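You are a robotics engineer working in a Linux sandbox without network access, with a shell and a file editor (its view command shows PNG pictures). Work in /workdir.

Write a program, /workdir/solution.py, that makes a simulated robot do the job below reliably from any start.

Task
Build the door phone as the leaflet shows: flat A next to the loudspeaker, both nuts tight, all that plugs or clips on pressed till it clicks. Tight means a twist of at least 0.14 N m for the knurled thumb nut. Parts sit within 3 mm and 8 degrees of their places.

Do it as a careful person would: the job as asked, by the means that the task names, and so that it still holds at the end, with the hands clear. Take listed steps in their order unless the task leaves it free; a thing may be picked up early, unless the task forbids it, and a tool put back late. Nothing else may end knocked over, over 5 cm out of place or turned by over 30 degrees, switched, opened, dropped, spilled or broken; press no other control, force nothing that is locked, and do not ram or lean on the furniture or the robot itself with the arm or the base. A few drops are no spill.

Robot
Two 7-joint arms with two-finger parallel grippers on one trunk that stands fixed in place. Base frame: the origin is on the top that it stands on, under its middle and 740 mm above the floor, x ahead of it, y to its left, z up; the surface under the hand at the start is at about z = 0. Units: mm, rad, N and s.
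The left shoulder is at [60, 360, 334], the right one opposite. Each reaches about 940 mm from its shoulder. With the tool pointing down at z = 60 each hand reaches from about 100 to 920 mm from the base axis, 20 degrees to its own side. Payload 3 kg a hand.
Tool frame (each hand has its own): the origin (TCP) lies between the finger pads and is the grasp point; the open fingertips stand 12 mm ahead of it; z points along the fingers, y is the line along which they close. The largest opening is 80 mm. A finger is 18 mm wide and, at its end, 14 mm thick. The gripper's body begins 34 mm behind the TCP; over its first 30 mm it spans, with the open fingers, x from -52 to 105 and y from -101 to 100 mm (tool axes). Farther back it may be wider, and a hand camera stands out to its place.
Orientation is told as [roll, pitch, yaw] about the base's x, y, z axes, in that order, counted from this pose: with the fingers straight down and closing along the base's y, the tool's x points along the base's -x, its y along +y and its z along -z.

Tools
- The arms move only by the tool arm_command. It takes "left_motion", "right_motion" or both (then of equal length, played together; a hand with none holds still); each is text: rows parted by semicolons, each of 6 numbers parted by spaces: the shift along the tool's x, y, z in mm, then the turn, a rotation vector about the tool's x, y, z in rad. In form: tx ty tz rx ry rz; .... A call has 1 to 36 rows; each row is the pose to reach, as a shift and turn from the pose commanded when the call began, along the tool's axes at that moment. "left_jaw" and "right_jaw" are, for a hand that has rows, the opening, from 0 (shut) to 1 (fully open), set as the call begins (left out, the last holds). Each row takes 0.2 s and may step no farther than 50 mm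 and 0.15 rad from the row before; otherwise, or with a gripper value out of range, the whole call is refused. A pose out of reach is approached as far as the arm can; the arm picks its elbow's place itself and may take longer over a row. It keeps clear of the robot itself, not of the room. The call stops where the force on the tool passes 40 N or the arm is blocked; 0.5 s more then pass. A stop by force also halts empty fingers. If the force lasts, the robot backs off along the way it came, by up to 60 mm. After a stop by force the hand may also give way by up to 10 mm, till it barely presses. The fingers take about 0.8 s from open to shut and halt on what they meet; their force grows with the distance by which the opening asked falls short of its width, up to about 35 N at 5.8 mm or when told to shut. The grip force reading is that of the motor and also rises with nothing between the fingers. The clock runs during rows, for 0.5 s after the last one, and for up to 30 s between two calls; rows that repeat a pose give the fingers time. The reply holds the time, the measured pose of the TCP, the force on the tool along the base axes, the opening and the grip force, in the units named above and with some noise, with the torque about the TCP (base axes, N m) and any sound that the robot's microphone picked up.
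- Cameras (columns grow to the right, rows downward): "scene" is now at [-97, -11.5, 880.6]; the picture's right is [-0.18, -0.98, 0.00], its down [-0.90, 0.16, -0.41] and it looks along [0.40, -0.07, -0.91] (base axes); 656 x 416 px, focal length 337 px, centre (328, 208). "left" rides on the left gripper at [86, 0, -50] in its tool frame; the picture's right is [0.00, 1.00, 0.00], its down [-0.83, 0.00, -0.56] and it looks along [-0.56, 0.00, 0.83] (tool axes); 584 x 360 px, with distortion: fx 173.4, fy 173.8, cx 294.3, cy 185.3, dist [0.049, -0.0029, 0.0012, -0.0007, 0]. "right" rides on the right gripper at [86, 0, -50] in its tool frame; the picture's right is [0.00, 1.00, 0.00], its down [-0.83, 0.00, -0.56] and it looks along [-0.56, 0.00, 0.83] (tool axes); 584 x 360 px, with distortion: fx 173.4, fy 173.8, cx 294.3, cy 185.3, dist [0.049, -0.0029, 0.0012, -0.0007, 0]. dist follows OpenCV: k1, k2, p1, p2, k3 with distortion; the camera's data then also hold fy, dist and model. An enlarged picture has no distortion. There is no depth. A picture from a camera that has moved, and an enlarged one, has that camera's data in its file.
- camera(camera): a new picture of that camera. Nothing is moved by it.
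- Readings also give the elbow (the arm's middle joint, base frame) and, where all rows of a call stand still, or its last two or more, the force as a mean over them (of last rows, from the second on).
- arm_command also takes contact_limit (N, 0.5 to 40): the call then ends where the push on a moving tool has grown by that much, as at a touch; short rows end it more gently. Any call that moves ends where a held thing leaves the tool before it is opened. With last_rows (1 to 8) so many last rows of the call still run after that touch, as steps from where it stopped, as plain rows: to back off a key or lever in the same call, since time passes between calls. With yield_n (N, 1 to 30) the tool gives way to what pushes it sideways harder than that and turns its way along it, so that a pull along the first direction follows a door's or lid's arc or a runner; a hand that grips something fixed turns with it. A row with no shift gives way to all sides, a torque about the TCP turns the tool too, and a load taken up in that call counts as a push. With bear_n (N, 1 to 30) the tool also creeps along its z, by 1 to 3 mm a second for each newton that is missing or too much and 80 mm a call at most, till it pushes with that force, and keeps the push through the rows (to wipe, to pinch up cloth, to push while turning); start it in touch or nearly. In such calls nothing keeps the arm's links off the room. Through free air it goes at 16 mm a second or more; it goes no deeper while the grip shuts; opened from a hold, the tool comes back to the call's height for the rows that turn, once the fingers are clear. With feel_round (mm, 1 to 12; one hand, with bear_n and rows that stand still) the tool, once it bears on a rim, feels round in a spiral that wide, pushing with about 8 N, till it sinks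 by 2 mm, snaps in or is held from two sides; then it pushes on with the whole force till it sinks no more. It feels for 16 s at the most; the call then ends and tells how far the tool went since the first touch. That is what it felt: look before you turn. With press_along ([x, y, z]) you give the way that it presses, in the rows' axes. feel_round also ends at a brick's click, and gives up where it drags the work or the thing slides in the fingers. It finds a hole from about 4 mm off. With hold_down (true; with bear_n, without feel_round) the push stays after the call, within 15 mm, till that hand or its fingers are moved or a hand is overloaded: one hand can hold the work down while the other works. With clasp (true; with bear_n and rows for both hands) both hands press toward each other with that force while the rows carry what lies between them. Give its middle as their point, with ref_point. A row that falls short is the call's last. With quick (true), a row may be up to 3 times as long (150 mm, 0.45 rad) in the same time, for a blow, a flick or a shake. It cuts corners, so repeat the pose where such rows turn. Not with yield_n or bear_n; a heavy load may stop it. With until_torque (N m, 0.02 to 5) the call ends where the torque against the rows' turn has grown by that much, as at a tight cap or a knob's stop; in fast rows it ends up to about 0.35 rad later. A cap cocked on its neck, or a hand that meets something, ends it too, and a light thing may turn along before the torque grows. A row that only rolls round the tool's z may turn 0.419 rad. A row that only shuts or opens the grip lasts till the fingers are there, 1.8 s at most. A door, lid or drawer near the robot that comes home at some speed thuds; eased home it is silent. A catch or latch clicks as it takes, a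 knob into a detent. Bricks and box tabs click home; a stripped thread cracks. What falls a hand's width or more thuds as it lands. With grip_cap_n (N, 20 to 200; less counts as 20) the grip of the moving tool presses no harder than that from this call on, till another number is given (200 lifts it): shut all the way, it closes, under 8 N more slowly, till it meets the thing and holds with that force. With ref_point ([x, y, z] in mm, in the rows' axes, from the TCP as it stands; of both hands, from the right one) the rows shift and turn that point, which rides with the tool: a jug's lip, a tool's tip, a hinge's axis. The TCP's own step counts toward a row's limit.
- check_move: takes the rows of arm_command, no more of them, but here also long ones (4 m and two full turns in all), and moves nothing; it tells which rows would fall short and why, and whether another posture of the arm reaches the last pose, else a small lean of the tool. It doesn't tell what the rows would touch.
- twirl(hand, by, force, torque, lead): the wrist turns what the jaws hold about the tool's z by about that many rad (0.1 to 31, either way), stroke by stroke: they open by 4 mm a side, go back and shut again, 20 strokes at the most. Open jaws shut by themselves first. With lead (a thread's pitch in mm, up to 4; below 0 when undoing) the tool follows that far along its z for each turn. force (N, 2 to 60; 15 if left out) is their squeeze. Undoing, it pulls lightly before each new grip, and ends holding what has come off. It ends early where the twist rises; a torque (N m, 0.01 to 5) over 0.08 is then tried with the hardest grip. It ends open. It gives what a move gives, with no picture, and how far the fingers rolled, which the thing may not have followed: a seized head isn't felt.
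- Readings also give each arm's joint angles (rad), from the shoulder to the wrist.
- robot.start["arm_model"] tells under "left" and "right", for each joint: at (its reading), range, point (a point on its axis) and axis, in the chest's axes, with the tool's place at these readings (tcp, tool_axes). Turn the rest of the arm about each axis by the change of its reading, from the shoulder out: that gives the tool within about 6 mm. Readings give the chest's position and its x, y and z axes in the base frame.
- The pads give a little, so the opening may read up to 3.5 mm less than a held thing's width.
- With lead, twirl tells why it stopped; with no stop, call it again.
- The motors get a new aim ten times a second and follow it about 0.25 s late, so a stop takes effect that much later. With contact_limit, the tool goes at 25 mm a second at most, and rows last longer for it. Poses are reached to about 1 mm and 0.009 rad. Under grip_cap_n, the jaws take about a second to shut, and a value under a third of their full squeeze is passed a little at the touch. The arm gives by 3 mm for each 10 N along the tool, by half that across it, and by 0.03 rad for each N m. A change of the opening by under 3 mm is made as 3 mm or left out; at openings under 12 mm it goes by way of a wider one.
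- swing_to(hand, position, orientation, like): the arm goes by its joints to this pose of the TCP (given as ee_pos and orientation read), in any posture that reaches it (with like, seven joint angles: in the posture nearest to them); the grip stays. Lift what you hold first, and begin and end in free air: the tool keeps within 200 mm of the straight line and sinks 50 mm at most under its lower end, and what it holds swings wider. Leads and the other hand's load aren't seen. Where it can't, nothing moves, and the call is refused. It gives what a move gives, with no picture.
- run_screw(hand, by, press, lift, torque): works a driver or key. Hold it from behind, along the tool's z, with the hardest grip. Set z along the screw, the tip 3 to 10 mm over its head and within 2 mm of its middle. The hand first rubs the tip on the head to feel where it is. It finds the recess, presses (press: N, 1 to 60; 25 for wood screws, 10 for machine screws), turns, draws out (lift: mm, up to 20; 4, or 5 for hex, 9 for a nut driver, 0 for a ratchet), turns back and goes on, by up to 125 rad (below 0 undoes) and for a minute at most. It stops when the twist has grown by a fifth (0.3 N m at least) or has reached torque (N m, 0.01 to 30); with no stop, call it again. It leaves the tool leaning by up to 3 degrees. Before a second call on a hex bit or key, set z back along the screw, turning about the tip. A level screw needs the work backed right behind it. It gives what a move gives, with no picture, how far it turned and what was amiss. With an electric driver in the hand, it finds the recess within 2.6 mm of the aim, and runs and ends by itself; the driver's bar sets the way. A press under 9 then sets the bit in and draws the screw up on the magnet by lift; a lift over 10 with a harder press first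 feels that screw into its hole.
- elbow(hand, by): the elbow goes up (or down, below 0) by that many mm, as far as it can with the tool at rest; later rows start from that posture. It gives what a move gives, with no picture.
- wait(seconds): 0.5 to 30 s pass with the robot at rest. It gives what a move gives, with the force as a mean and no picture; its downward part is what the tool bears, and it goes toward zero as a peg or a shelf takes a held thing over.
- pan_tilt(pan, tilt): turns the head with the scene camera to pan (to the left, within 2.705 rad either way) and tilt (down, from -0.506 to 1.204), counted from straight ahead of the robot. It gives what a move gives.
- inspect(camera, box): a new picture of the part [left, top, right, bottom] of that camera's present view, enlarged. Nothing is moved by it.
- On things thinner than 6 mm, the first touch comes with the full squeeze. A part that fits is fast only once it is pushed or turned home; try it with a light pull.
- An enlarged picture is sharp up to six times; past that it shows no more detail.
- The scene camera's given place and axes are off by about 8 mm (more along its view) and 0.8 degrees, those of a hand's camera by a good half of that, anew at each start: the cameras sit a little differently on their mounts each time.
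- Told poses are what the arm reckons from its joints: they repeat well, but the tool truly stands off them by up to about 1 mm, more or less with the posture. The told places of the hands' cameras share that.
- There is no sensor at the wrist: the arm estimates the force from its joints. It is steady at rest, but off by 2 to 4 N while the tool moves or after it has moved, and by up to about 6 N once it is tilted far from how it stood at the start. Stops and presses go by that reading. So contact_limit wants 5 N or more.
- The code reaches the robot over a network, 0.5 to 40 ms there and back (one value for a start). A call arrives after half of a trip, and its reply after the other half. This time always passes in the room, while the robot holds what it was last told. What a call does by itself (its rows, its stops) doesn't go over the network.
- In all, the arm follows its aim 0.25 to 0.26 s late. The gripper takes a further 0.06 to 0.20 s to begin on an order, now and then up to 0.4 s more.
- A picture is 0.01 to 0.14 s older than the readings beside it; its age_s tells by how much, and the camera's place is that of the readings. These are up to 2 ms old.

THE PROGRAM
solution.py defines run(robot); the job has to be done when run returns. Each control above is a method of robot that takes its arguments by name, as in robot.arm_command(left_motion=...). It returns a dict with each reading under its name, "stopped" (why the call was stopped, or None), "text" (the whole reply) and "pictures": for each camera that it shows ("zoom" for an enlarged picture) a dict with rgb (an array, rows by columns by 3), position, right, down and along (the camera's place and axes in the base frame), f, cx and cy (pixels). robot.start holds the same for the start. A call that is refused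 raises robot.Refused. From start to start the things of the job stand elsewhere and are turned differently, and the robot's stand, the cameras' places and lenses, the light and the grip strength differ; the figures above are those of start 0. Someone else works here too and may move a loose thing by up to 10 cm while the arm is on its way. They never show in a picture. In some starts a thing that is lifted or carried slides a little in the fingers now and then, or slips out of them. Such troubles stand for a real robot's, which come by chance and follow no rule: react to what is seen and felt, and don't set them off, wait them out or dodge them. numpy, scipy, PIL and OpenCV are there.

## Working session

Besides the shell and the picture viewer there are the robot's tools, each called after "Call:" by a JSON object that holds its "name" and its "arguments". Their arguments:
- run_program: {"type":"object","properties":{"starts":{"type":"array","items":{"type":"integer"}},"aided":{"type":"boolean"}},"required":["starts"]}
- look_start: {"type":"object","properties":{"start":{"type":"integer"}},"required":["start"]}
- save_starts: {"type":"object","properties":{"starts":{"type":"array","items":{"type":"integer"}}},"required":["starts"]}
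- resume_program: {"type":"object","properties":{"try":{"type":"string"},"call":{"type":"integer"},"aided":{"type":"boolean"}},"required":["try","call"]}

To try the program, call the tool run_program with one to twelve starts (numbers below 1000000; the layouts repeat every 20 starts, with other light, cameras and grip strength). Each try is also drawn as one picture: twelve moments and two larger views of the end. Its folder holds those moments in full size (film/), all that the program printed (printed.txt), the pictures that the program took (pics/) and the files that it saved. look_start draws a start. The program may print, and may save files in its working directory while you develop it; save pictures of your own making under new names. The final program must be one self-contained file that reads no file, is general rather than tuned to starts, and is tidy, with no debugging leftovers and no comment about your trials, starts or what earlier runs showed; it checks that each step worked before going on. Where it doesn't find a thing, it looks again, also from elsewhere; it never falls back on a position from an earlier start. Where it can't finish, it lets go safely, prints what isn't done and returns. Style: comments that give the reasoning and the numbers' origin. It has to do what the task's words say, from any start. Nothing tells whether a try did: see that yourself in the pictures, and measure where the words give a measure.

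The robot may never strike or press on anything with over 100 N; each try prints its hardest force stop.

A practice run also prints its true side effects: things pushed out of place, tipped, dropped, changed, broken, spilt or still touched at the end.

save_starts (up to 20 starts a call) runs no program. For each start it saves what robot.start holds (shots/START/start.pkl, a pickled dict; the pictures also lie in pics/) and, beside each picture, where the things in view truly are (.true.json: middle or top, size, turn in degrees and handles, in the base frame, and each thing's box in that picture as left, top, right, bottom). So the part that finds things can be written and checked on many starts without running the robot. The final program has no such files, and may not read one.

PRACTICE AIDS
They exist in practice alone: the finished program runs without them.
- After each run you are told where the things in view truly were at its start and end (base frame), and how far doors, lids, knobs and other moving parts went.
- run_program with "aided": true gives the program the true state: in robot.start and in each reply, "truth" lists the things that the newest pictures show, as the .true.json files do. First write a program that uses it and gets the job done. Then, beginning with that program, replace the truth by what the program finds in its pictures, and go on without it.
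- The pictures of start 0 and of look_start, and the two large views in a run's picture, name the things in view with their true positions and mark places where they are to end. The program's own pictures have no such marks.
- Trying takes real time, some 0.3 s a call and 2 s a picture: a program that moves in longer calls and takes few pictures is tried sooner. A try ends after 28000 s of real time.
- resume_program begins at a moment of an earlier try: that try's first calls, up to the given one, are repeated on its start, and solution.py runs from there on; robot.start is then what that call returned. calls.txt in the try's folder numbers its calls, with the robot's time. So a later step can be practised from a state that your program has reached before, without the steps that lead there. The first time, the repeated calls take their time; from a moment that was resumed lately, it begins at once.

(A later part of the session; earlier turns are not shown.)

View /workdir/v/a.png

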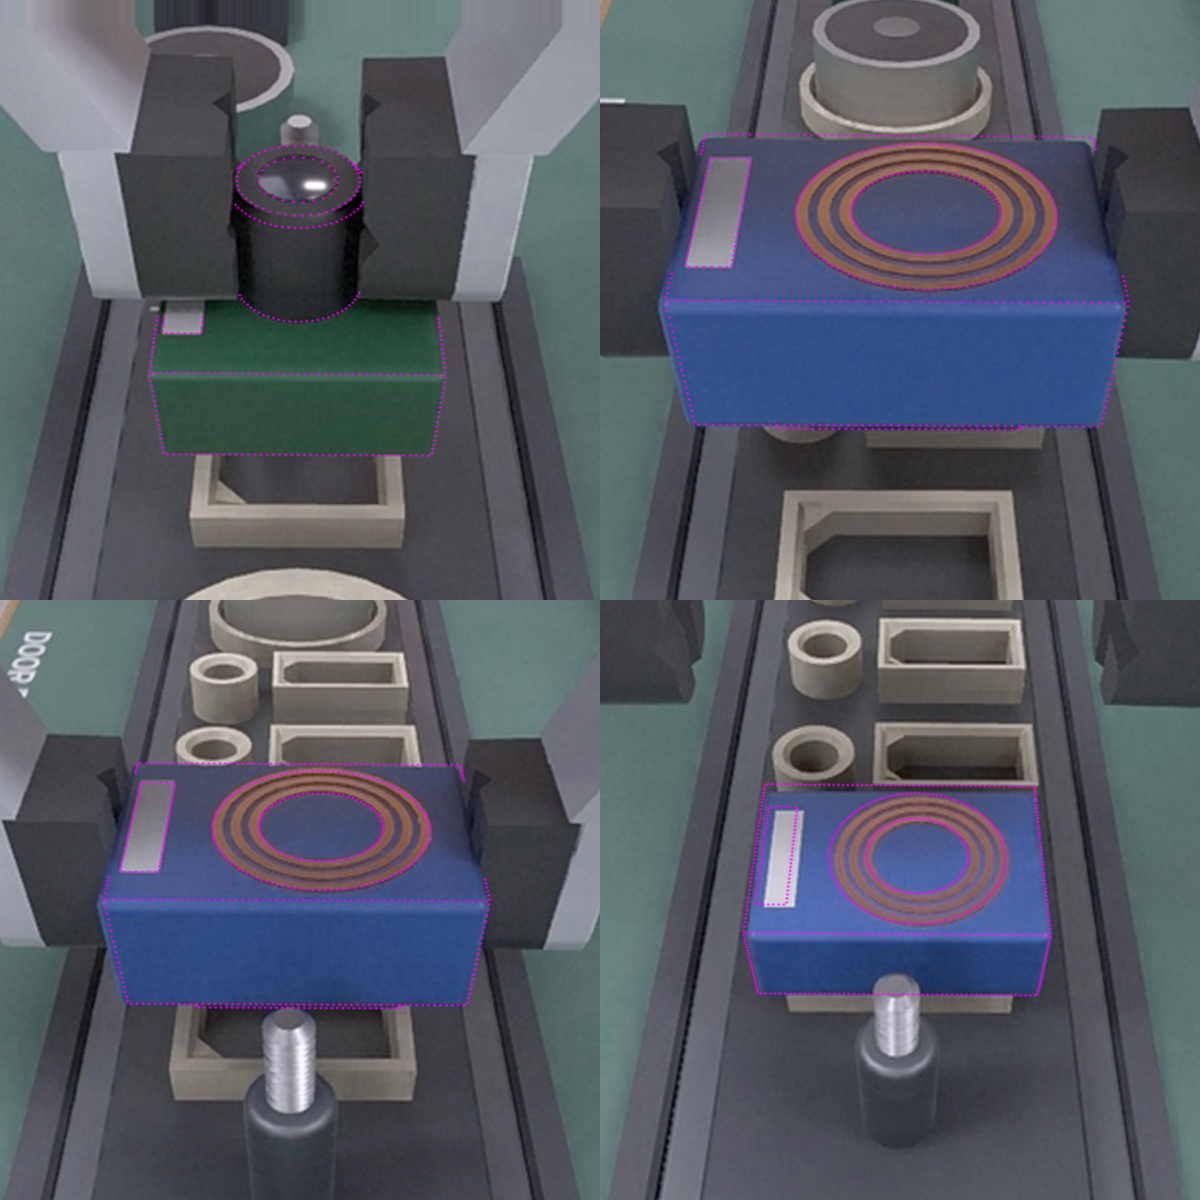

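```bash
cd /workdir && wc -l src/*.py && cat src/a_geom.py src/b_fit.py
```

```text
   180 src/a_geom.py
   344 src/b_fit.py
   128 src/c_shapes.py
   157 src/d_parts.py
   219 src/e_arm.py
   232 src/f_rig.py
   130 src/g_setup.py
   166 src/h_find.py
   297 src/i_plan.py
   125 src/j_look.py
   251 src/k_handle.py
   113 src/l_job.py
  2342 total
import functools
import itertools
from dataclasses import dataclass

import cv2
import numpy as np
from scipy.optimize import least_squares
from scipy.spatial.transform import Rotation

# ---------------------------------------------------------------------------
# Poses: 4 x 4 matrices, mm and rad
# ---------------------------------------------------------------------------

EX, EY, EZ = np.eye(3)
DOWN = np.diag([-1.0, 1.0, -1.0])  # the tool's axes at orientation [0, 0, 0]


def pose(position=(0, 0, 0), axes=None):
    result = np.eye(4)
    result[:3, 3] = position
    if axes is not None:
        result[:3, :3] = axes
    return result


def turn(vector):
    return Rotation.from_rotvec(vector).as_matrix()


def turn_vector(axes):
    return Rotation.from_matrix(axes).as_rotvec()


def inverse(frame):
    return pose(-frame[:3, :3].T @ frame[:3, 3], frame[:3, :3].T)


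def place(frame, points):
    return np.asarray(points, float) @ frame[:3, :3].T + frame[:3, 3]


def shifted(frame, shift):
    return pose(frame[:3, 3] + shift, frame[:3, :3])


def nudged(frame, step):
    """The frame after a shift and a turn along its own axes."""
    return frame @ pose(step[:3], turn(step[3:]))


def step_between(start, end):
    relative = inverse(start) @ end
    return np.r_[relative[:3, 3], turn_vector(relative[:3, :3])]


def unit(vector):
    return vector / np.maximum(np.linalg.norm(vector, axis=-1, keepdims=True), 1e-9)


def angle_between(a, b):
    return np.arccos(np.clip(unit(a) @ unit(b), -1, 1))


def shortest_turn(a, b):
    """The least rotation that takes direction a to direction b."""
    axis = np.cross(a, b)
    if np.linalg.norm(axis) < 1e-6:
        axis = np.cross(a, EX if abs(a[0]) < 0.9 else EY)
    return turn(unit(axis) * angle_between(a, b))


def frame_along(z, y_hint):
    x = unit(np.cross(y_hint, z))
    return np.c_[x, np.cross(unit(z), x), unit(z)]


# ---------------------------------------------------------------------------
# Shapes: outlines swept along z, with sample points on edges and faces
# ---------------------------------------------------------------------------


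def ring(diameter, z, at=(0, 0), sides=24):
    angle = np.arange(sides) * 2 * np.pi / sides
    return np.c_[at[0] + diameter / 2 * np.cos(angle),
                 at[1] + diameter / 2 * np.sin(angle), np.full(sides, float(z))]


def rect(width, length, z, at=(0, 0)):
    corners = np.array([[1, 1], [-1, 1], [-1, -1], [1, -1]]) * [width / 2, length / 2]
    return np.c_[corners + at, np.full(4, float(z))]


def sweep(*items):
    """Faces between successive outlines: outline, colour, outline, ...

    The outlines run anticlockwise and follow the surface from below, up the
    outside and in over the top. A colour at either end closes that end.
    Returns a list of (corners, colour).
    """
    faces = []
    for i, colour in enumerate(items):
        if not isinstance(colour, str):
            continue
        if i == 0:
            faces.append((items[1][::-1], colour))
        elif i == len(items) - 1:
            faces.append((items[-2], colour))
        else:
            low, high = items[i - 1], items[i + 1]
            for k in range(len(low)):
                faces.append((np.array([low[k - 1], low[k], high[k], high[k - 1]]), colour))
    return faces


class Shape:
    """A surface of flat convex faces, and what a camera sees of it. The backing's edges don't count."""

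    def __init__(self, faces, spacing=1.0, backing=()):
        self.faces, self.spacing = faces, spacing
        triangles, self.colours, edges = [], [], {}
        for corners, colour in [*faces, *backing]:
            triangles += [corners[[0, k - 1, k]] for k in range(2, len(corners))]
            self.colours += [colour] * (len(corners) - 2)
        for corners, colour in faces:
            normal = unit(np.cross(corners, np.roll(corners, -1, 0)).sum(0))
            for k in range(len(corners)):
                ends = corners[k - 1], corners[k]
                key = frozenset(tuple(np.round(end, 3)) for end in ends)
                edges.setdefault(key, (ends, []))[1].append((normal, colour))
        self.triangles = np.array(triangles)
        self.colours = np.array(self.colours)
        self.corners = np.unique(self.triangles.reshape(-1, 3), axis=0)
        self.middle = (self.corners.min(0) + self.corners.max(0)) / 2
        self.radius = np.linalg.norm(self.corners - self.middle, axis=1).max()

        self.ends = np.array([ends for ends, _ in edges.values()])
        sides = [(met[0], met[-1], len(met)) for _, met in edges.values()]
        normals = np.array([[a[0], b[0]] for a, b, _ in sides])
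        # Facets of a round wall (15 degrees apart) show only as its outline.
        crease = np.array([count == 1 or a[1] != b[1] or a[0] @ b[0] < 0.8
                           for a, b, count in sides])
        run = self.ends[:, 1] - self.ends[:, 0]
        length = np.linalg.norm(run, axis=1)
        counts = np.maximum(1, np.round(length / spacing)).astype(int)
        self.edge = np.repeat(np.arange(len(counts)), counts)
        self.share = np.concatenate([(np.arange(n) + 0.5) / n for n in counts])
        self.points = self.ends[self.edge, 0] + self.share[:, None] * run[self.edge]
        self.tangents = unit(run)[self.edge]
        self.normals, self.crease = normals[self.edge], crease[self.edge]
        self.weights = (length / counts / spacing)[self.edge]

    def hits(self, eye, targets):
        """First face on the ray from eye to each target: (share of the way, index)."""
        a = self.triangles[:, 0] - eye
        b, c = self.triangles[:, 1] - eye, self.triangles[:, 2] - eye
        normal = np.cross(b - a, c - a)
        depth = (a * normal).sum(1)
        front = np.flatnonzero(depth < 0)
        a, b, c, rays = a[front], b[front], c[front], targets - eye
        ray, face = np.nonzero((rays @ np.cross(a, b).T <= 0) & (rays @ np.cross(b, c).T <= 0)
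                               & (rays @ np.cross(c, a).T <= 0))
        face = front[face]
        share = depth[face] / np.minimum((rays[ray] * normal[face]).sum(1), -1e-9)
        shares, faces = np.full(len(rays), np.inf), np.zeros(len(rays), int)
        nearest_last = np.argsort(-share)
        shares[ray[nearest_last]], faces[ray[nearest_last]] = share[nearest_last], face[nearest_last]
        return shares, faces

    def hides(self, eye, targets, slack=0.4):
        return self.hits(eye, targets)[0] < 1 - slack / np.linalg.norm(targets - eye, axis=1)

    def visible_edges(self, eye, among=True):
        facing = np.einsum("nij,nj->ni", self.normals, eye - self.points) > 0
        shown = np.flatnonzero(np.where(self.crease, facing.any(1), facing[:, 0] != facing[:, 1]) & among)
        return shown[~self.hides(eye, self.points[shown])]

    def colours_seen(self, eye, targets):
        """The colour on the ray to each target; "" where it misses the shape."""
        share, index = self.hits(eye, targets)
        return np.where(np.isfinite(share), self.colours[index], "")


# ---------------------------------------------------------------------------
# Pictures, and fitting a shape's edges to them
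# ---------------------------------------------------------------------------


# Each paint's RGB at a middling exposure, and how dim or bright it gets in shade or glare.
PAINTS = {"dark": ((48, 50, 54), 0, 85), "grey": ((86, 84, 86), 55, 140), "steel": ((150, 150, 154), 55, 255),
          "white": ((205, 205, 208), 110, 255), "cream": ((165, 158, 138), 80, 240), "glass": ((46, 57, 92), 30, 130),
< truncated lines 240-281 >
...ength * np.maximum(aligned, 0) ** 2).astype(np.float32), (3, 3)))
    return maps


class View:
    """A picture with its camera's frame (x right, y down, z along the view)."""

    def __init__(self, picture, frame):
        self.rgb = np.ascontiguousarray(picture["rgb"]).astype(np.float32)
        self.frame = frame
        self.focal = np.array([picture["f"], picture.get("fy", picture["f"])])
        # The told centre counts from the picture's edge, arrays from the first pixel's middle.
        self.centre = np.array([picture["cx"], picture["cy"]]) - 0.5
        self.bend = picture.get("dist", (0, 0))[:2]
        self.size = np.array(self.rgb.shape[1::-1])
        self.screens = []  # (shape, frame) of things that may stand in the way
        self.forget_cues()
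        self.explain([])

    @property
    def eye(self):
        return self.frame[:3, 3]

    def project(self, points):
        local = (points - self.eye) @ self.frame[:3, :3]
        flat = local[..., :2] / np.maximum(local[..., 2:], 1.0)
        spread = np.minimum((flat ** 2).sum(-1, keepdims=True), 8.0)
        return self.centre + self.focal * flat * (1 + spread * (self.bend[0] + spread * self.bend[1]))

    def inside(self, pixels, margin=0):
        return ((pixels >= margin) & (pixels <= self.size - 1 - margin)).all(-1)

    def scale(self, point):
        """Pixels a millimetre at that point."""
        return self.focal[0] / max((point - self.eye) @ self.frame[:3, 2], 1.0)

    def sample(self, pixels):
        pixels = pixels.astype(np.float32)
        return cv2.remap(self.rgb, pixels[..., 0], pixels[..., 1], cv2.INTER_LINEAR,
                         borderMode=cv2.BORDER_REPLICATE)

    def cues(self, point, cell):
        """Maps of edges and paints, with pixels of about cell mm at that point; and their scale."""
        shrink = 1 / max(1, round(self.scale(point) * cell))
        if shrink not in self.all_cues:
            rgb = cv2.resize(self.rgb, None, fx=shrink, fy=shrink, interpolation=cv2.INTER_AREA)
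            smooth = cv2.GaussianBlur(rgb, (0, 0), 0.7)
            self.all_cues[shrink] = np.float32(edge_maps(rgb) + [likeness(smooth, paint) for paint in PAINTS])
        if shrink not in self.open_cues:
            maps = self.all_cues[shrink]
            maps = maps * cv2.resize(self.unexplained, maps.shape[:0:-1], interpolation=cv2.INTER_AREA)
            self.open_cues[shrink] = np.pad(maps, ((0, 0), (MARGIN, MARGIN), (MARGIN, MARGIN)))
        return self.open_cues[shrink], shrink

    def forget_cues(self):
        self.all_cues, self.open_cues = {}, {}

    def explain(self, things):
        """Blank out these (shape, frame) and no others, so that a search doesn't take them for something else."""
        covered = np.zeros(self.rgb.shape[:2], np.uint8)
        for shape, frame in things:
            triangles = place(frame, shape.triangles)
            ahead = ((triangles - self.eye) @ self.frame[:3, 2] > 10).all(1)
            for corners in np.round(self.project(triangles[ahead])).astype(np.int32):
                cv2.fillConvexPoly(covered, corners, 1)
        self.unexplained = 1 - np.float32(cv2.dilate(covered, np.ones((5, 5))))
        self.open_cues = {}

    def clear(self, points):
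        """Which of these points no screen hides."""
        shown = np.ones(len(points), bool)
        for shape, frame in self.screens:
            back = inverse(frame)
            shown &= ~shape.hides(place(back, self.eye), place(back, points))
        return shown


def mosaic(views, centre, reach, scale=1.7):
    """Pictures from one standpoint, joined into one that looks straight down on centre +- reach (x, y)."""
    eye, size = views[0].eye, np.round(2 * scale * np.array(reach)).astype(int)
    corner = centre[:2] + np.array(reach) * [-1, 1]
    column, row = np.meshgrid(*(np.arange(count) + 0.5 for count in size))
    ground = np.stack([corner[0] + column / scale, corner[1] - row / scale, 0 * row], -1)
    total, weights = 0, 0
    for view in views:
        pixels = view.project(ground)
        # Each picture fades out toward its border, so that no seam shows; sharper ones count more.
        room = np.minimum(pixels, view.size - 1 - pixels).min(-1, keepdims=True)
        weight = np.exp(np.clip(room, -150, 25) / 4) * view.focal[0] ** 6
        total, weights = total + weight * view.sample(pixels), weights + weight
    cx, cy = scale * (eye[:2] - corner) * [1, -1]
    joined = View({"rgb": total / weights, "f": scale * eye[2], "cx": cx, "cy": cy}, pose(eye, np.diag([1.0, -1, -1])))
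    joined.screens = views[0].screens
    return joined


class EdgeMatch:
    """For each visible edge point of a shape, the steps in the picture across that edge."""

    CHOICES = 3

    def __init__(self, shape, frame, view, reach):
        self.view = view
        eye = place(inverse(frame), view.eye)
        index = shape.visible_edges(eye, view.inside(view.project(place(frame, shape.points)), 3))
        self.index = index = index[view.clear(place(frame, shape.points[index]))]
        if not len(index):
            return
        self.points = shape.points[index]
        world = place(frame, self.points)
        self.scale = view.scale(world.mean(0))
        self.pixels = view.project(world)
        along = view.project(place(frame, self.points + shape.tangents[index])) - self.pixels
        self.weights = shape.weights[index] * np.minimum(np.linalg.norm(along, axis=1) / self.scale, 1)
        along = unit(along)
        self.across = along[:, ::-1] * [1, -1]

        # Between two paints the step has a known direction; within one paint it is only shading.
        aside = unit(np.cross(shape.tangents[index], self.points - eye)) * 0.25
        sides = [shape.colours_seen(eye, self.points + way * aside) for way in (-1, 1)]
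        paints = [np.array([PAINTS[colour][0] if colour not in ("", "steel", UNKNOWN) else (np.nan,) * 3
                            for colour in side]) for side in sides]
        expected = unit(np.nan_to_num((paints[1] - paints[0]) / (paints[1] + paints[0] + 60)))
        self.weights = self.weights * np.where(faint(*sides), 0.3, 1)

        span = int(reach * self.scale) + 3
        offsets = np.arange(-span, span + 1)
        line = self.pixels[:, None] + offsets[:, None] * self.across[:, None]
        # Averaging along the edge takes out the grain.
        gap = np.clip(self.scale / 4, 0.7, 2.0)
        profile = sum(view.sample(line + k * gap * along[:, None]) for k in (-2, -1, 0, 1, 2)) / 5
        change = profile[:, 2:] - profile[:, :-2]
        slope = np.linalg.norm(change, axis=2)
        slope *= np.einsum("nkc,nc->nk", change, expected) >= 0
        before, here, after = slope[:, :-2], slope[:, 1:-1], slope[:, 2:]
        # Steps count against the local brightness, as dark parts have faint edges.
        peaks = ((here >= before) & (here > after)) * here / (profile[:, 2:-2].mean(2) + 30)
        best = np.argsort(-peaks, axis=1)[:, :self.CHOICES]
        before, here, after, peaks = (np.take_along_axis(x, best, 1) for x in (before, here, after, peaks))
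        fine = 0.5 * (before - after) / np.minimum(before - 2 * here + after, -1e-9)
        self.offsets = offsets[2:-2][best] + np.clip(fine, -0.5, 0.5)
        # Grain gives steps up to about 0.05; from 0.25 on an edge is beyond doubt.
        self.strengths = np.clip((peaks - 0.05) / 0.2, 0, 1)

    def moved(self, world):
        """How far, in mm across the edge, the points have moved in the picture."""
        return ((self.view.project(world) - self.pixels) * self.across).sum(-1) / self.scale

    def misses(self, world, tolerance):
        """Distance in mm from each point to its likeliest step, and the trust in that."""
        tolerance = max(tolerance, 0.7 / self.scale)
        miss = self.offsets / self.scale - self.moved(world)[:, None]
        trust = self.strengths / (1 + (miss / tolerance) ** 2) ** 2
        rows, best = np.arange(len(miss)), trust.argmax(1)
        return miss[rows, best], trust[rows, best] * self.weights


@dataclass
class Fit:
    """A fitted frame, the share of the visible edges that was found, their length, and what they tell."""

    frame: np.ndarray
    found: float
    length: float
    information: np.ndarray


def fit_edges(shape, frame, views, slack, reaches=(2.5, 1.2, 0.7)):
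    """Move the frame till the shape's edges lie on the pictures' edges.

    slack is a 6 x 6 information matrix that holds the frame near its first value.
    """
    first = frame
    probes = np.diag([0.05] * 3 + [0.002] * 3)
    for reach in reaches:
        matches = [EdgeMatch(shape, frame, view, reach) for view in views]
        matches = [match for match in matches if len(match.index) > 5]
        if not matches:
            return Fit(first, 0.0, 0.0, np.zeros((6, 6)))
        slopes = [np.stack([m.moved(place(nudged(frame, probe), m.points)) / probe.sum()
                            for probe in probes], 1) for m in matches]
        for tolerance in reach * np.array([0.8, 0.6, 0.45, 0.35]):
            gained, pull = np.zeros((6, 6)), slack @ step_between(frame, first)
            for match, slope in zip(matches, slopes):
                miss, trust = match.misses(place(frame, match.points), tolerance)
                # Neighbouring points err alike, so each counts as good to 0.3 mm or 2 px only.
                weighted = slope.T * trust / max(0.3, 2 / match.scale) ** 2
                gained += weighted @ slope
                pull += weighted @ miss
            frame = nudged(frame, np.linalg.solve(gained + slack, pull))
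    found = sum(m.misses(place(frame, m.points), max(0.6, 1.6 / m.scale))[1].sum() for m in matches)
    weight = sum(m.weights.sum() for m in matches)
    return Fit(frame, found / weight, weight * shape.spacing / len(matches), gained)


def leeway(frame, axes, shifts, turns):
    """Information matrix for expected errors (mm, rad) along the given axes."""
    local = np.kron(np.eye(2), frame[:3, :3].T @ axes)
    return local @ np.diag(1 / np.r_[shifts, turns] ** 2) @ local.T


# ---------------------------------------------------------------------------
# Searching a picture for a shape
# ---------------------------------------------------------------------------


def spread_directions(count):
    height = 1 - (2 * np.arange(count) + 1) / count
    angle = np.arange(count) * np.pi * (3 - np.sqrt(5))
    return np.c_[np.sqrt(1 - height ** 2) * np.cos(angle), np.sqrt(1 - height ** 2) * np.sin(angle), height]


SIGHT_LINES = spread_directions(400)  # 10 degrees apart
EDGE_MARKS, FACE_MARKS, RIM_MARKS = 64, 48, 24


def picked(weights, count):
    """So many indices, spread evenly over the weights."""
    total = np.cumsum(weights)
    return np.searchsorted(total, (np.arange(count) + 0.5) / count * total[-1])


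@functools.lru_cache(maxsize=None)
def stencil(shape, sight_line):
    """What to expect of a shape from that side.

    Returns marks on its edges, on its faces and just outside its outline; the
    edges' tangents; and the paint that a face has and its surroundings lack.
    """
    toward = SIGHT_LINES[sight_line]
    eye = shape.middle + toward * max(300, 3 * shape.radius)
    index = shape.visible_edges(eye)
    points, tangents = shape.points[index], shape.tangents[index]
    aside = np.cross(tangents, unit(eye - points))
    length, aside = shape.weights[index] * np.linalg.norm(aside, axis=1), unit(aside)
    left, right = (shape.colours_seen(eye, points + way * 0.25 * aside) for way in (-1, 1))
    edges = picked(length * np.where(faint(left, right), 0.2, 1), EDGE_MARKS)
    rim = picked(length * (left != right) * np.where((left == "") | (right == ""), 1, 0.01), RIM_MARKS)
    outside = points[rim] + aside[rim] * np.where(left[rim] == "", -2.5, 2.5)[:, None]

    axes = frame_along(toward, EY)
    flat = (shape.corners - shape.middle) @ axes
    grid = np.stack(np.meshgrid(*np.linspace(flat.min(0), flat.max(0), 36).T[:2], 0), -1).reshape(-1, 3)
    rays = shape.middle + grid @ axes.T - eye
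    share, face = shape.hits(eye, eye + rays)
    hit = np.isfinite(share) & (shape.colours[face] != UNKNOWN)
    surface, paints = eye + rays[hit] * share[hit, None], shape.colours[face[hit]]
    # A small patch of its own paint tells more than its area would suggest.
    _, group, area = np.unique(paints, return_inverse=True, return_counts=True)
    order = np.argsort(group, kind="stable")
    faces = order[picked(area[group[order]] ** -0.5, FACE_MARKS)]
    paints = np.r_[paints[faces], np.where(left == "", right, left)[rim]]
    return (np.vstack([points[edges], surface[faces], outside]), tangents[edges],
            np.array([PAINT_NUMBER.get(paint, PAINT_NUMBER["steel"]) for paint in paints]))


def stencil_scores(shape, view, frames, shifts, cell):
    """How well the picture bears out each frame (rows) after each shift (columns), up to 1."""
    axes, origins = frames[:, :3, :3], frames[:, None, :3, 3]
    middle = (axes @ shape.middle).mean(0) + origins.mean((0, 1))
    lines = ((view.eye - middle) @ axes @ SIGHT_LINES.T).argmax(1)
    marks, tangents, paints = (np.array(x) for x in zip(*(stencil(shape, line) for line in lines)))
    marks = marks @ np.swapaxes(axes, 1, 2) + origins
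    pixels = view.project(marks)
    along = view.project(marks[:, :EDGE_MARKS] + tangents @ np.swapaxes(axes, 1, 2)) - pixels[:, :EDGE_MARKS]
    ways = np.round(np.arctan2(-along[..., 0], along[..., 1]) / np.pi * EDGE_WAYS).astype(int) % EDGE_WAYS

    maps, shrink = view.cues(middle, cell)
    _, height, width = maps.shape
    cells = np.round((pixels + 0.5) * shrink - 0.5).astype(int) + MARGIN
    cells = np.clip(cells, MARGIN // 2, np.array([width, height]) - 1 - MARGIN // 2)
    steps = np.round((view.project(middle + shifts) - view.project(middle)) * shrink).astype(int)
    steps = np.clip(steps, -MARGIN // 2, MARGIN // 2) @ [1, width]
    places = np.c_[ways, EDGE_WAYS + paints] * height * width + cells @ [1, width]
    weights = np.repeat([0.5 / EDGE_MARKS, 0.5 / FACE_MARKS, -0.25 / RIM_MARKS], [EDGE_MARKS, FACE_MARKS, RIM_MARKS])
    scores = np.zeros((len(frames), len(shifts)), np.float32)
    for column, weight in zip(places.T, np.float32(weights)):
        scores += weight * maps.ravel().take(column[:, None] + steps)
    return scores


def grid_shifts(reach, step, axes=np.eye(3)):
    """A square of shifts in the plane of the first two axes."""
    ticks = np.arange(-(reach // step), reach // step + 1) * step
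    return np.array(list(itertools.product(ticks, ticks, [0]))) @ axes.T


def best_placings(shape, view, frames, shifts, count, cell=0.65):
    """The likeliest few of these frames, each with its best shift, as (score, frame)."""
    frames = np.array(frames)
    scores = stencil_scores(shape, view, frames, shifts, cell)
    order = np.argsort(-scores.max(1))[:count]
    return [(scores[k].max(), shifted(frames[k], shifts[scores[k].argmax()])) for k in order]
```

```bash
cd /workdir && cat src/c_shapes.py src/d_parts.py
```

```text
# ---------------------------------------------------------------------------
# What the things look like. All sizes were measured in enlarged pictures.
# A part's frame has its origin under its foot and is turned as the chassis is
# when the part sits right: x runs from the TOP end down the door phone.
# ---------------------------------------------------------------------------

CAMERA_X, SPEAKER_X, FLATS_X, FOB_X, STUD_X = -90, -48, (-8, 24, 56), 92, 122
PLATE_Y, PUSH_Y = 9, -15.5
BOARD_SIZE, BOARD_TOP = (720, 270), 9.0
DECAL = 0.05  # prints lie this much above their face


def solid(outline, size, low, high, colour, at=(0, 0)):
    return sweep(colour, outline(*size, low, at), colour, outline(*size, high, at), colour)


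def socket(outline, outer, inner, floor, top, colour, at, lead=0.0):
    """A wall round a hole, with a bevel that leads into it."""
    mouth = [outline(*np.add(inner, 2 * lead), top, at), colour] if lead else []
    return sweep(outline(*outer, floor, at), colour, outline(*outer, top, at), colour, *mouth,
                 outline(*inner, top - 1.2 * lead, at), colour, outline(*inner, floor, at))


def base_faces():
    return solid(rect, (284, 66), 0, 4, "dark") + solid(rect, (270, 52), 4, 10, "dark")


def socket_faces():
    faces = (socket(rect, (27, 27), (20.8, 20.8), 10, 16, "cream", (CAMERA_X, 0), 0.9)
             + socket(ring, (43.2,), (37,), 10, 15, "cream", (SPEAKER_X, 0), 0.9)
             + socket(rect, (25, 33), (18.7, 26.7), 10, 16, "cream", (FOB_X, 0), 0.9))
    for x in FLATS_X:
        faces += socket(rect, (16, 28), (11.6, 23.7), 10, 18, "cream", (x, PLATE_Y), 0.9)
        faces += socket(ring, (14.3,), (8.6,), 10, 18, "cream", (x, PUSH_Y), 0.9)
    for at in ((-STUD_X, 0), (STUD_X, 0)):
        faces += sweep(ring(9.2, 10, at), "dark", ring(9.2, 31, at), "dark", ring(5, 31, at), "steel",
                       ring(5, 40.5, at), "steel", ring(3, 42, at), "steel")
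    return faces


def camera_faces():
    return (solid(rect, (20, 20), 0, 5, "dark") + solid(rect, (30, 30), 5, 17, "green")
            + sweep(ring(14, 17), "dark", ring(14, 28.2), "dark", ring(12.4, 29), "dark", ring(8, 29), "glass")
            + [(rect(18, 4, 17 + DECAL, (0, -12.2)), "white")])


def speaker_faces():
    return sweep("steel", ring(36, 0), "steel", ring(36, 15), "steel", ring(31, 15), "dark", ring(10, 15), "grey")


def fob_faces():
    # From afar the coil's three turns blur into one band.
    coil = sweep(ring(24.7, 19 + DECAL, (0, 2.6)), UNKNOWN, ring(14.2, 19 + DECAL, (0, 2.6)))
    return (solid(rect, (18, 26), 0, 5, "dark") + solid(rect, (28, 40), 5, 19, "blue") + coil
            + [(rect(18.4, 4.1, 19 + DECAL, (0, -16.9)), "white")])


def plate_faces(colour):
    return solid(rect, (11, 23), 0, 7, colour) + solid(rect, (14, 26), 7, 25, colour)


def push_faces():
    return sweep("dark", ring(6, 0), "dark", ring(8, 1), "dark", ring(8, 7), "steel", ring(13, 7), "steel",
                 ring(13, 25), "steel", ring(11, 26), UNKNOWN)


def cover_faces():
    top = 30 + DECAL
    holes = [ring(6.6, top, (x, 0)) for x in (-STUD_X, STUD_X)] + [ring(16, top, (CAMERA_X, 0))]
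    for x in FLATS_X:
        holes += [rect(16, 28, top, (x, PLATE_Y)), ring(15, top, (x, PUSH_Y))]
    return (sweep("steel", rect(276, 58, 0), UNKNOWN, rect(276, 58, 30), "steel")
            + [(rect(28, 42, top, (FOB_X, 0)), "grey")] + [(hole, UNKNOWN) for hole in holes])


def nut_faces():
    return sweep("dark", ring(20, 0), "dark", ring(20, 14.5), "dark", ring(19.3, 15), "dark")


def bezel_faces():
    return sweep("dark", ring(26, 0), "dark", ring(26, 11), "dark", ring(24, 12), "dark", ring(18, 12), "glass")


def hood_faces():
    """Three walls 3 mm thick; the side walls slope down toward the open end."""
    half = np.array([[32.5, 32.5, 30], [-5, 32.5, 52], [-32.5, 32.5, 52]])
    outside = np.vstack([half, half[::-1] * [1, -1, 1]])
    inside = outside - np.c_[[0, 0, -3, -3, 0, 0], np.sign(outside[:, 1]) * 3, np.zeros(6)]
    high = np.vstack([outside, inside[::-1]])
    low = high * [1, 1, 0]
    strips = [[k, k + 1, 10 - k, 11 - k] for k in range(5)]
    return (sweep(low, "dark", high) + [(high[strip], "dark") for strip in strips]
            + [(low[strip[::-1]], "dark") for strip in strips])


# The board's nests for the parts, as (outer size, hole, place), and the chassis' cradle; in the chassis' frame.
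NESTS = ([((30, 38), (19, 27), (-315, -20)), ((32, 32), (21, 21), (-250, -20))]
         + [((20, 20), (8.5, 8.5), (x, 25)) for x in (190, 245, 300)]
         + [((23, 35), (12, 24), (x, -35)) for x in (190, 245, 300)])
NEST_HEIGHT, CRADLE, BOARD_MIDDLE = 8, (297, 79), (0, 50)


def nest_faces():
    faces = socket(rect, CRADLE, (287, 69), 0, 4, "dark", (0, 0))
    for outer, hole, at in NESTS:
        faces += socket(rect, outer, hole, 0, NEST_HEIGHT, "dark", at)
    return faces


# The leaflet is a sheet that leans back at 60 degrees; its frame lies on the table, in the sheet's plane.
LEAFLET_SIZE, LEAFLET_SHEET = (420, 300), pose(axes=turn(EX * np.pi / 3))


def leaflet_faces():
    """The sheet, and the boldest patches in its drawing of the finished phone."""
    faces = [(rect(*LEAFLET_SIZE, 0, (0, 155)), "white"), (rect(182, 42, DECAL, (100, 50)), "grey"),
             (rect(18, 27, 2 * DECAL, (160, 50)), "dark"), (ring(16, 2 * DECAL, (42, 50)), "glass")]
    faces += [(rect(10, 18, 2 * DECAL, (x, 55.5)), colour) for x, colour in ((95, "red"), (116, "yellow"), (136, "teal"))]
    return [(place(LEAFLET_SHEET, corners), colour) for corners, colour in faces]


# The strokes of the word FLAT on a name plate, in mm along and across the line of text.
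LETTERING = np.array([[-9.9, -2, -9.9, 2], [-9.9, 1.85, -7.3, 1.85], [-9.9, -0.15, -7.4, -0.15],
                      [-6, -2, -6, 2], [-6, -1.85, -3.4, -1.85],
                      [-2.5, -2, -0.85, 2], [-0.85, 2, 0.8, -2], [-1.9, -0.75, 0.2, -0.75],
                      [1.4, 1.85, 4.6, 1.85], [3, -2, 3, 2]])


# ---------------------------------------------------------------------------
# The parts: their bulk, where they can be gripped, and where they belong
# ---------------------------------------------------------------------------


def block(size, low, high, at=(0, 0)):
    """A box, or with one size a cylinder, as (frame, size, is round)."""
    return pose([*at, (low + high) / 2]), (size[0], size[-1], high - low), len(size) == 1


def placed_blocks(frame, blocks):
    return [(frame @ own, size, is_round) for own, size, is_round in blocks]


@dataclass(eq=False)
class Kind:
    """One kind of part.

    grips: (block, axis) for each pair of faces that the jaws can take.
    rests: the part's directions that point up when it lies still on a level top, the usual one first.
    seats: where its foot ends up, in the chassis' frame.
    entry: how far it goes in from the first possible touch.
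    catch: from how far above its seat a light push no longer takes it down.
    symmetry: how often it looks the same in a full turn; 0 if it is round.
    """

    name: str
    shape: Shape
    blocks: list
    grips: list
    rests: list
    seats: list
    entry: float
    catch: float = 0.0
    symmetry: int = 1
    clicks: bool = False
    paint: str = "dark"


def round_kind(name, faces, diameter, height, seats, entry, rests=(EZ, -EZ), shank=0, **more):
    whole = block((diameter,), 0, height)
    return Kind(name, Shape(faces, 0.7), [whole], [(block((diameter,), shank, height), 1), (whole, 2)],
                rests, seats, entry, symmetry=0, **more)


def plate_kind(letter, colour, x):
    body, whole = block((14, 26), 7, 25), block((14, 26), 0, 25)
    return Kind(f"name plate {letter}", Shape(plate_faces(colour), 0.7), [whole],
                [(body, 1), (body, 0), (block((11, 23), 0, 25), 2)], (EZ, EX, EY, -EZ), [(x, PLATE_Y, 11)], 7,
                symmetry=2, paint=colour)


CAMERA_BODY, LENS, FOB_BODY = block((30, 30), 5, 17), block((14,), 17, 29), block((28, 40), 5, 19)
HOOD_WALLS = [block((3, 65), 0, 52, (-31, 0))] + [
    block((length, 3), 0, height, (length / 2 - 32.5, y)) for y in (-31, 31) for length, height in ((45, 52), (65, 42))]

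CAMERA = Kind("camera module", Shape(camera_faces(), 0.7), [block((30, 30), 0, 17), LENS],
              [(CAMERA_BODY, 1), (CAMERA_BODY, 0), (LENS, 1)], (EZ,), [(CAMERA_X, 0, 11)], 5, 3, clicks=True)
SPEAKER = round_kind("loudspeaker", speaker_faces(), 36, 15, [(SPEAKER_X, 0, 10)], 5)
FOB = Kind("fob reader", Shape(fob_faces(), 0.7), [block((28, 40), 0, 19)],
           [(FOB_BODY, 1), (FOB_BODY, 0), (block((18, 26), 0, 19), 2)], (EZ, -EZ, EX, -EX), [(FOB_X, 0, 11)], 5,
           2, clicks=True, paint="blue")
PLATES = [plate_kind(*plate) for plate in zip("ABC", ("red", "yellow", "teal"), FLATS_X)]
# The push beside the fob reader goes in first, while the fingers still have room on its other side.
PUSH = round_kind("bell push", push_faces(), 13, 26, [(x, PUSH_Y, 11) for x in FLATS_X[::-1]], 7, rests=(EX, -EZ),
                  shank=7, paint="steel")
# The cover is taken at its middle, as the pads can't keep it level from elsewhere.
COVER = Kind("cover", Shape(cover_faces()), [block((276, 58), 0, 30)], [(block((14, 58), 0, 30), 1)], (EZ,),
             [(0, 0, 4)], 20, paint="steel")
NUT = round_kind("thumb nut", nut_faces(), 20, 15, [(x, 0, 34) for x in (-STUD_X, STUD_X)], 8, (EZ, EX), catch=5)
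BEZEL = round_kind("lens bezel", bezel_faces(), 26, 12, [(CAMERA_X, 0, 34)], 6, catch=3, clicks=True)
# The hood is stiff only near its closed end.
HOOD = Kind("rain hood", Shape(hood_faces()), HOOD_WALLS,
            [(block((26, 65), 0, 52, (-18, 0)), 1), (block((3, 20), 0, 52, (-31, 0)), 0)], (EZ, EX, EY, -EY),
            [(-109, 0, 4)], 30, 25, clicks=True)

# In the order of the leaflet's steps.
KINDS = [CAMERA, SPEAKER, FOB, *PLATES, PUSH, COVER, NUT, BEZEL, HOOD]

FIXTURE = Shape(base_faces() + socket_faces() + nest_faces(), 2)
LEAFLET = Shape(leaflet_faces(), 2)
# Board, nests and chassis in the chassis' frame; then the heap of cloth and the post beyond the board's TOP end.
BENCH = ([block(BOARD_SIZE, -BOARD_TOP, 0, BOARD_MIDDLE), block(CRADLE, 0, 5), block((270, 52), 0, 10),
          block((27, 27), 0, 16, (CAMERA_X, 0)), block((43.4,), 0, 15, (SPEAKER_X, 0)),
          block((25, 33), 0, 16, (FOB_X, 0))]
         + [block(outer, 0, NEST_HEIGHT, at) for outer, _, at in NESTS]
         + [block((16, 46), 0, 18, (x, 0)) for x in FLATS_X]
         + [block((size,), 0, top, (x, 0)) for x in (-STUD_X, STUD_X) for size, top in ((9, 31), (5, 42))]
         + [block((230,), -BOARD_TOP, 70, (-489, 121)), block((170,), 0, 135, (-489, 121)),
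            block((140,), 0, 900, (-710, 210))])
TABLE = block((4000, 4000), -100, 0)
LEAFLET_BLOCKS = placed_blocks(LEAFLET_SHEET, [block(LEAFLET_SIZE, -150, 0, (0, 155))])


@functools.lru_cache(maxsize=2)
def assembly(seated):
    """The chassis with these parts built in. Its base is dark on dark and rounded, so its edges would mislead."""
    faces = socket_faces()
    for kind, seat in seated:
        faces += [(corners + seat, colour) for corners, colour in kind.shape.faces]
    return Shape(faces, backing=base_faces())


@dataclass(eq=False)
class Part:
    """A part and where it was last seen; hold is the tool's pose in its frame while a hand has it."""

    kind: Kind
    frame: np.ndarray
    score: float = 0.0
    hand: str = None
    hold: np.ndarray = None
    width: float = 0.0

    @property
    def middle(self):
        return place(self.frame, self.kind.shape.middle)


class Scene:
    """Where everything is believed to be."""

    def __init__(self):
        self.chassis = self.leaflet = None
        self.loose = []  # parts that lie about
        self.seated = ()  # (kind, seat) of the parts that are built in
        self.lost_at = None  # where a part was last before it went missing
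        self.failed = []  # tool poses at which a grip came to nothing

    def lose(self, part):
        self.loose = [other for other in self.loose if other is not part]
        self.lost_at = part.middle

    def seat_frame(self, seat):
        return self.chassis @ pose(seat)

    def items(self, without=None):
        """(kind, frame) of all parts that aren't in a hand."""
        return ([(kind, self.seat_frame(seat)) for kind, seat in self.seated]
                + [(part.kind, part.frame) for part in self.loose if part is not without])

    def blocks(self, without=None):
        blocks = [TABLE]
        if self.chassis is not None:
            blocks += placed_blocks(self.chassis, BENCH)
        if self.leaflet is not None:
            blocks += placed_blocks(self.leaflet, LEAFLET_BLOCKS)
        for kind, frame in self.items(without):
            blocks += placed_blocks(frame, kind.blocks)
        return blocks

    def level(self, points, margin=0.0):
        """Height of the table, or of the board for places within that margin of it."""
        local = place(inverse(self.chassis), points)[..., :2] - BOARD_MIDDLE
        return BOARD_TOP * (np.abs(local) < np.divide(BOARD_SIZE, 2) + margin).all(-1)
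```

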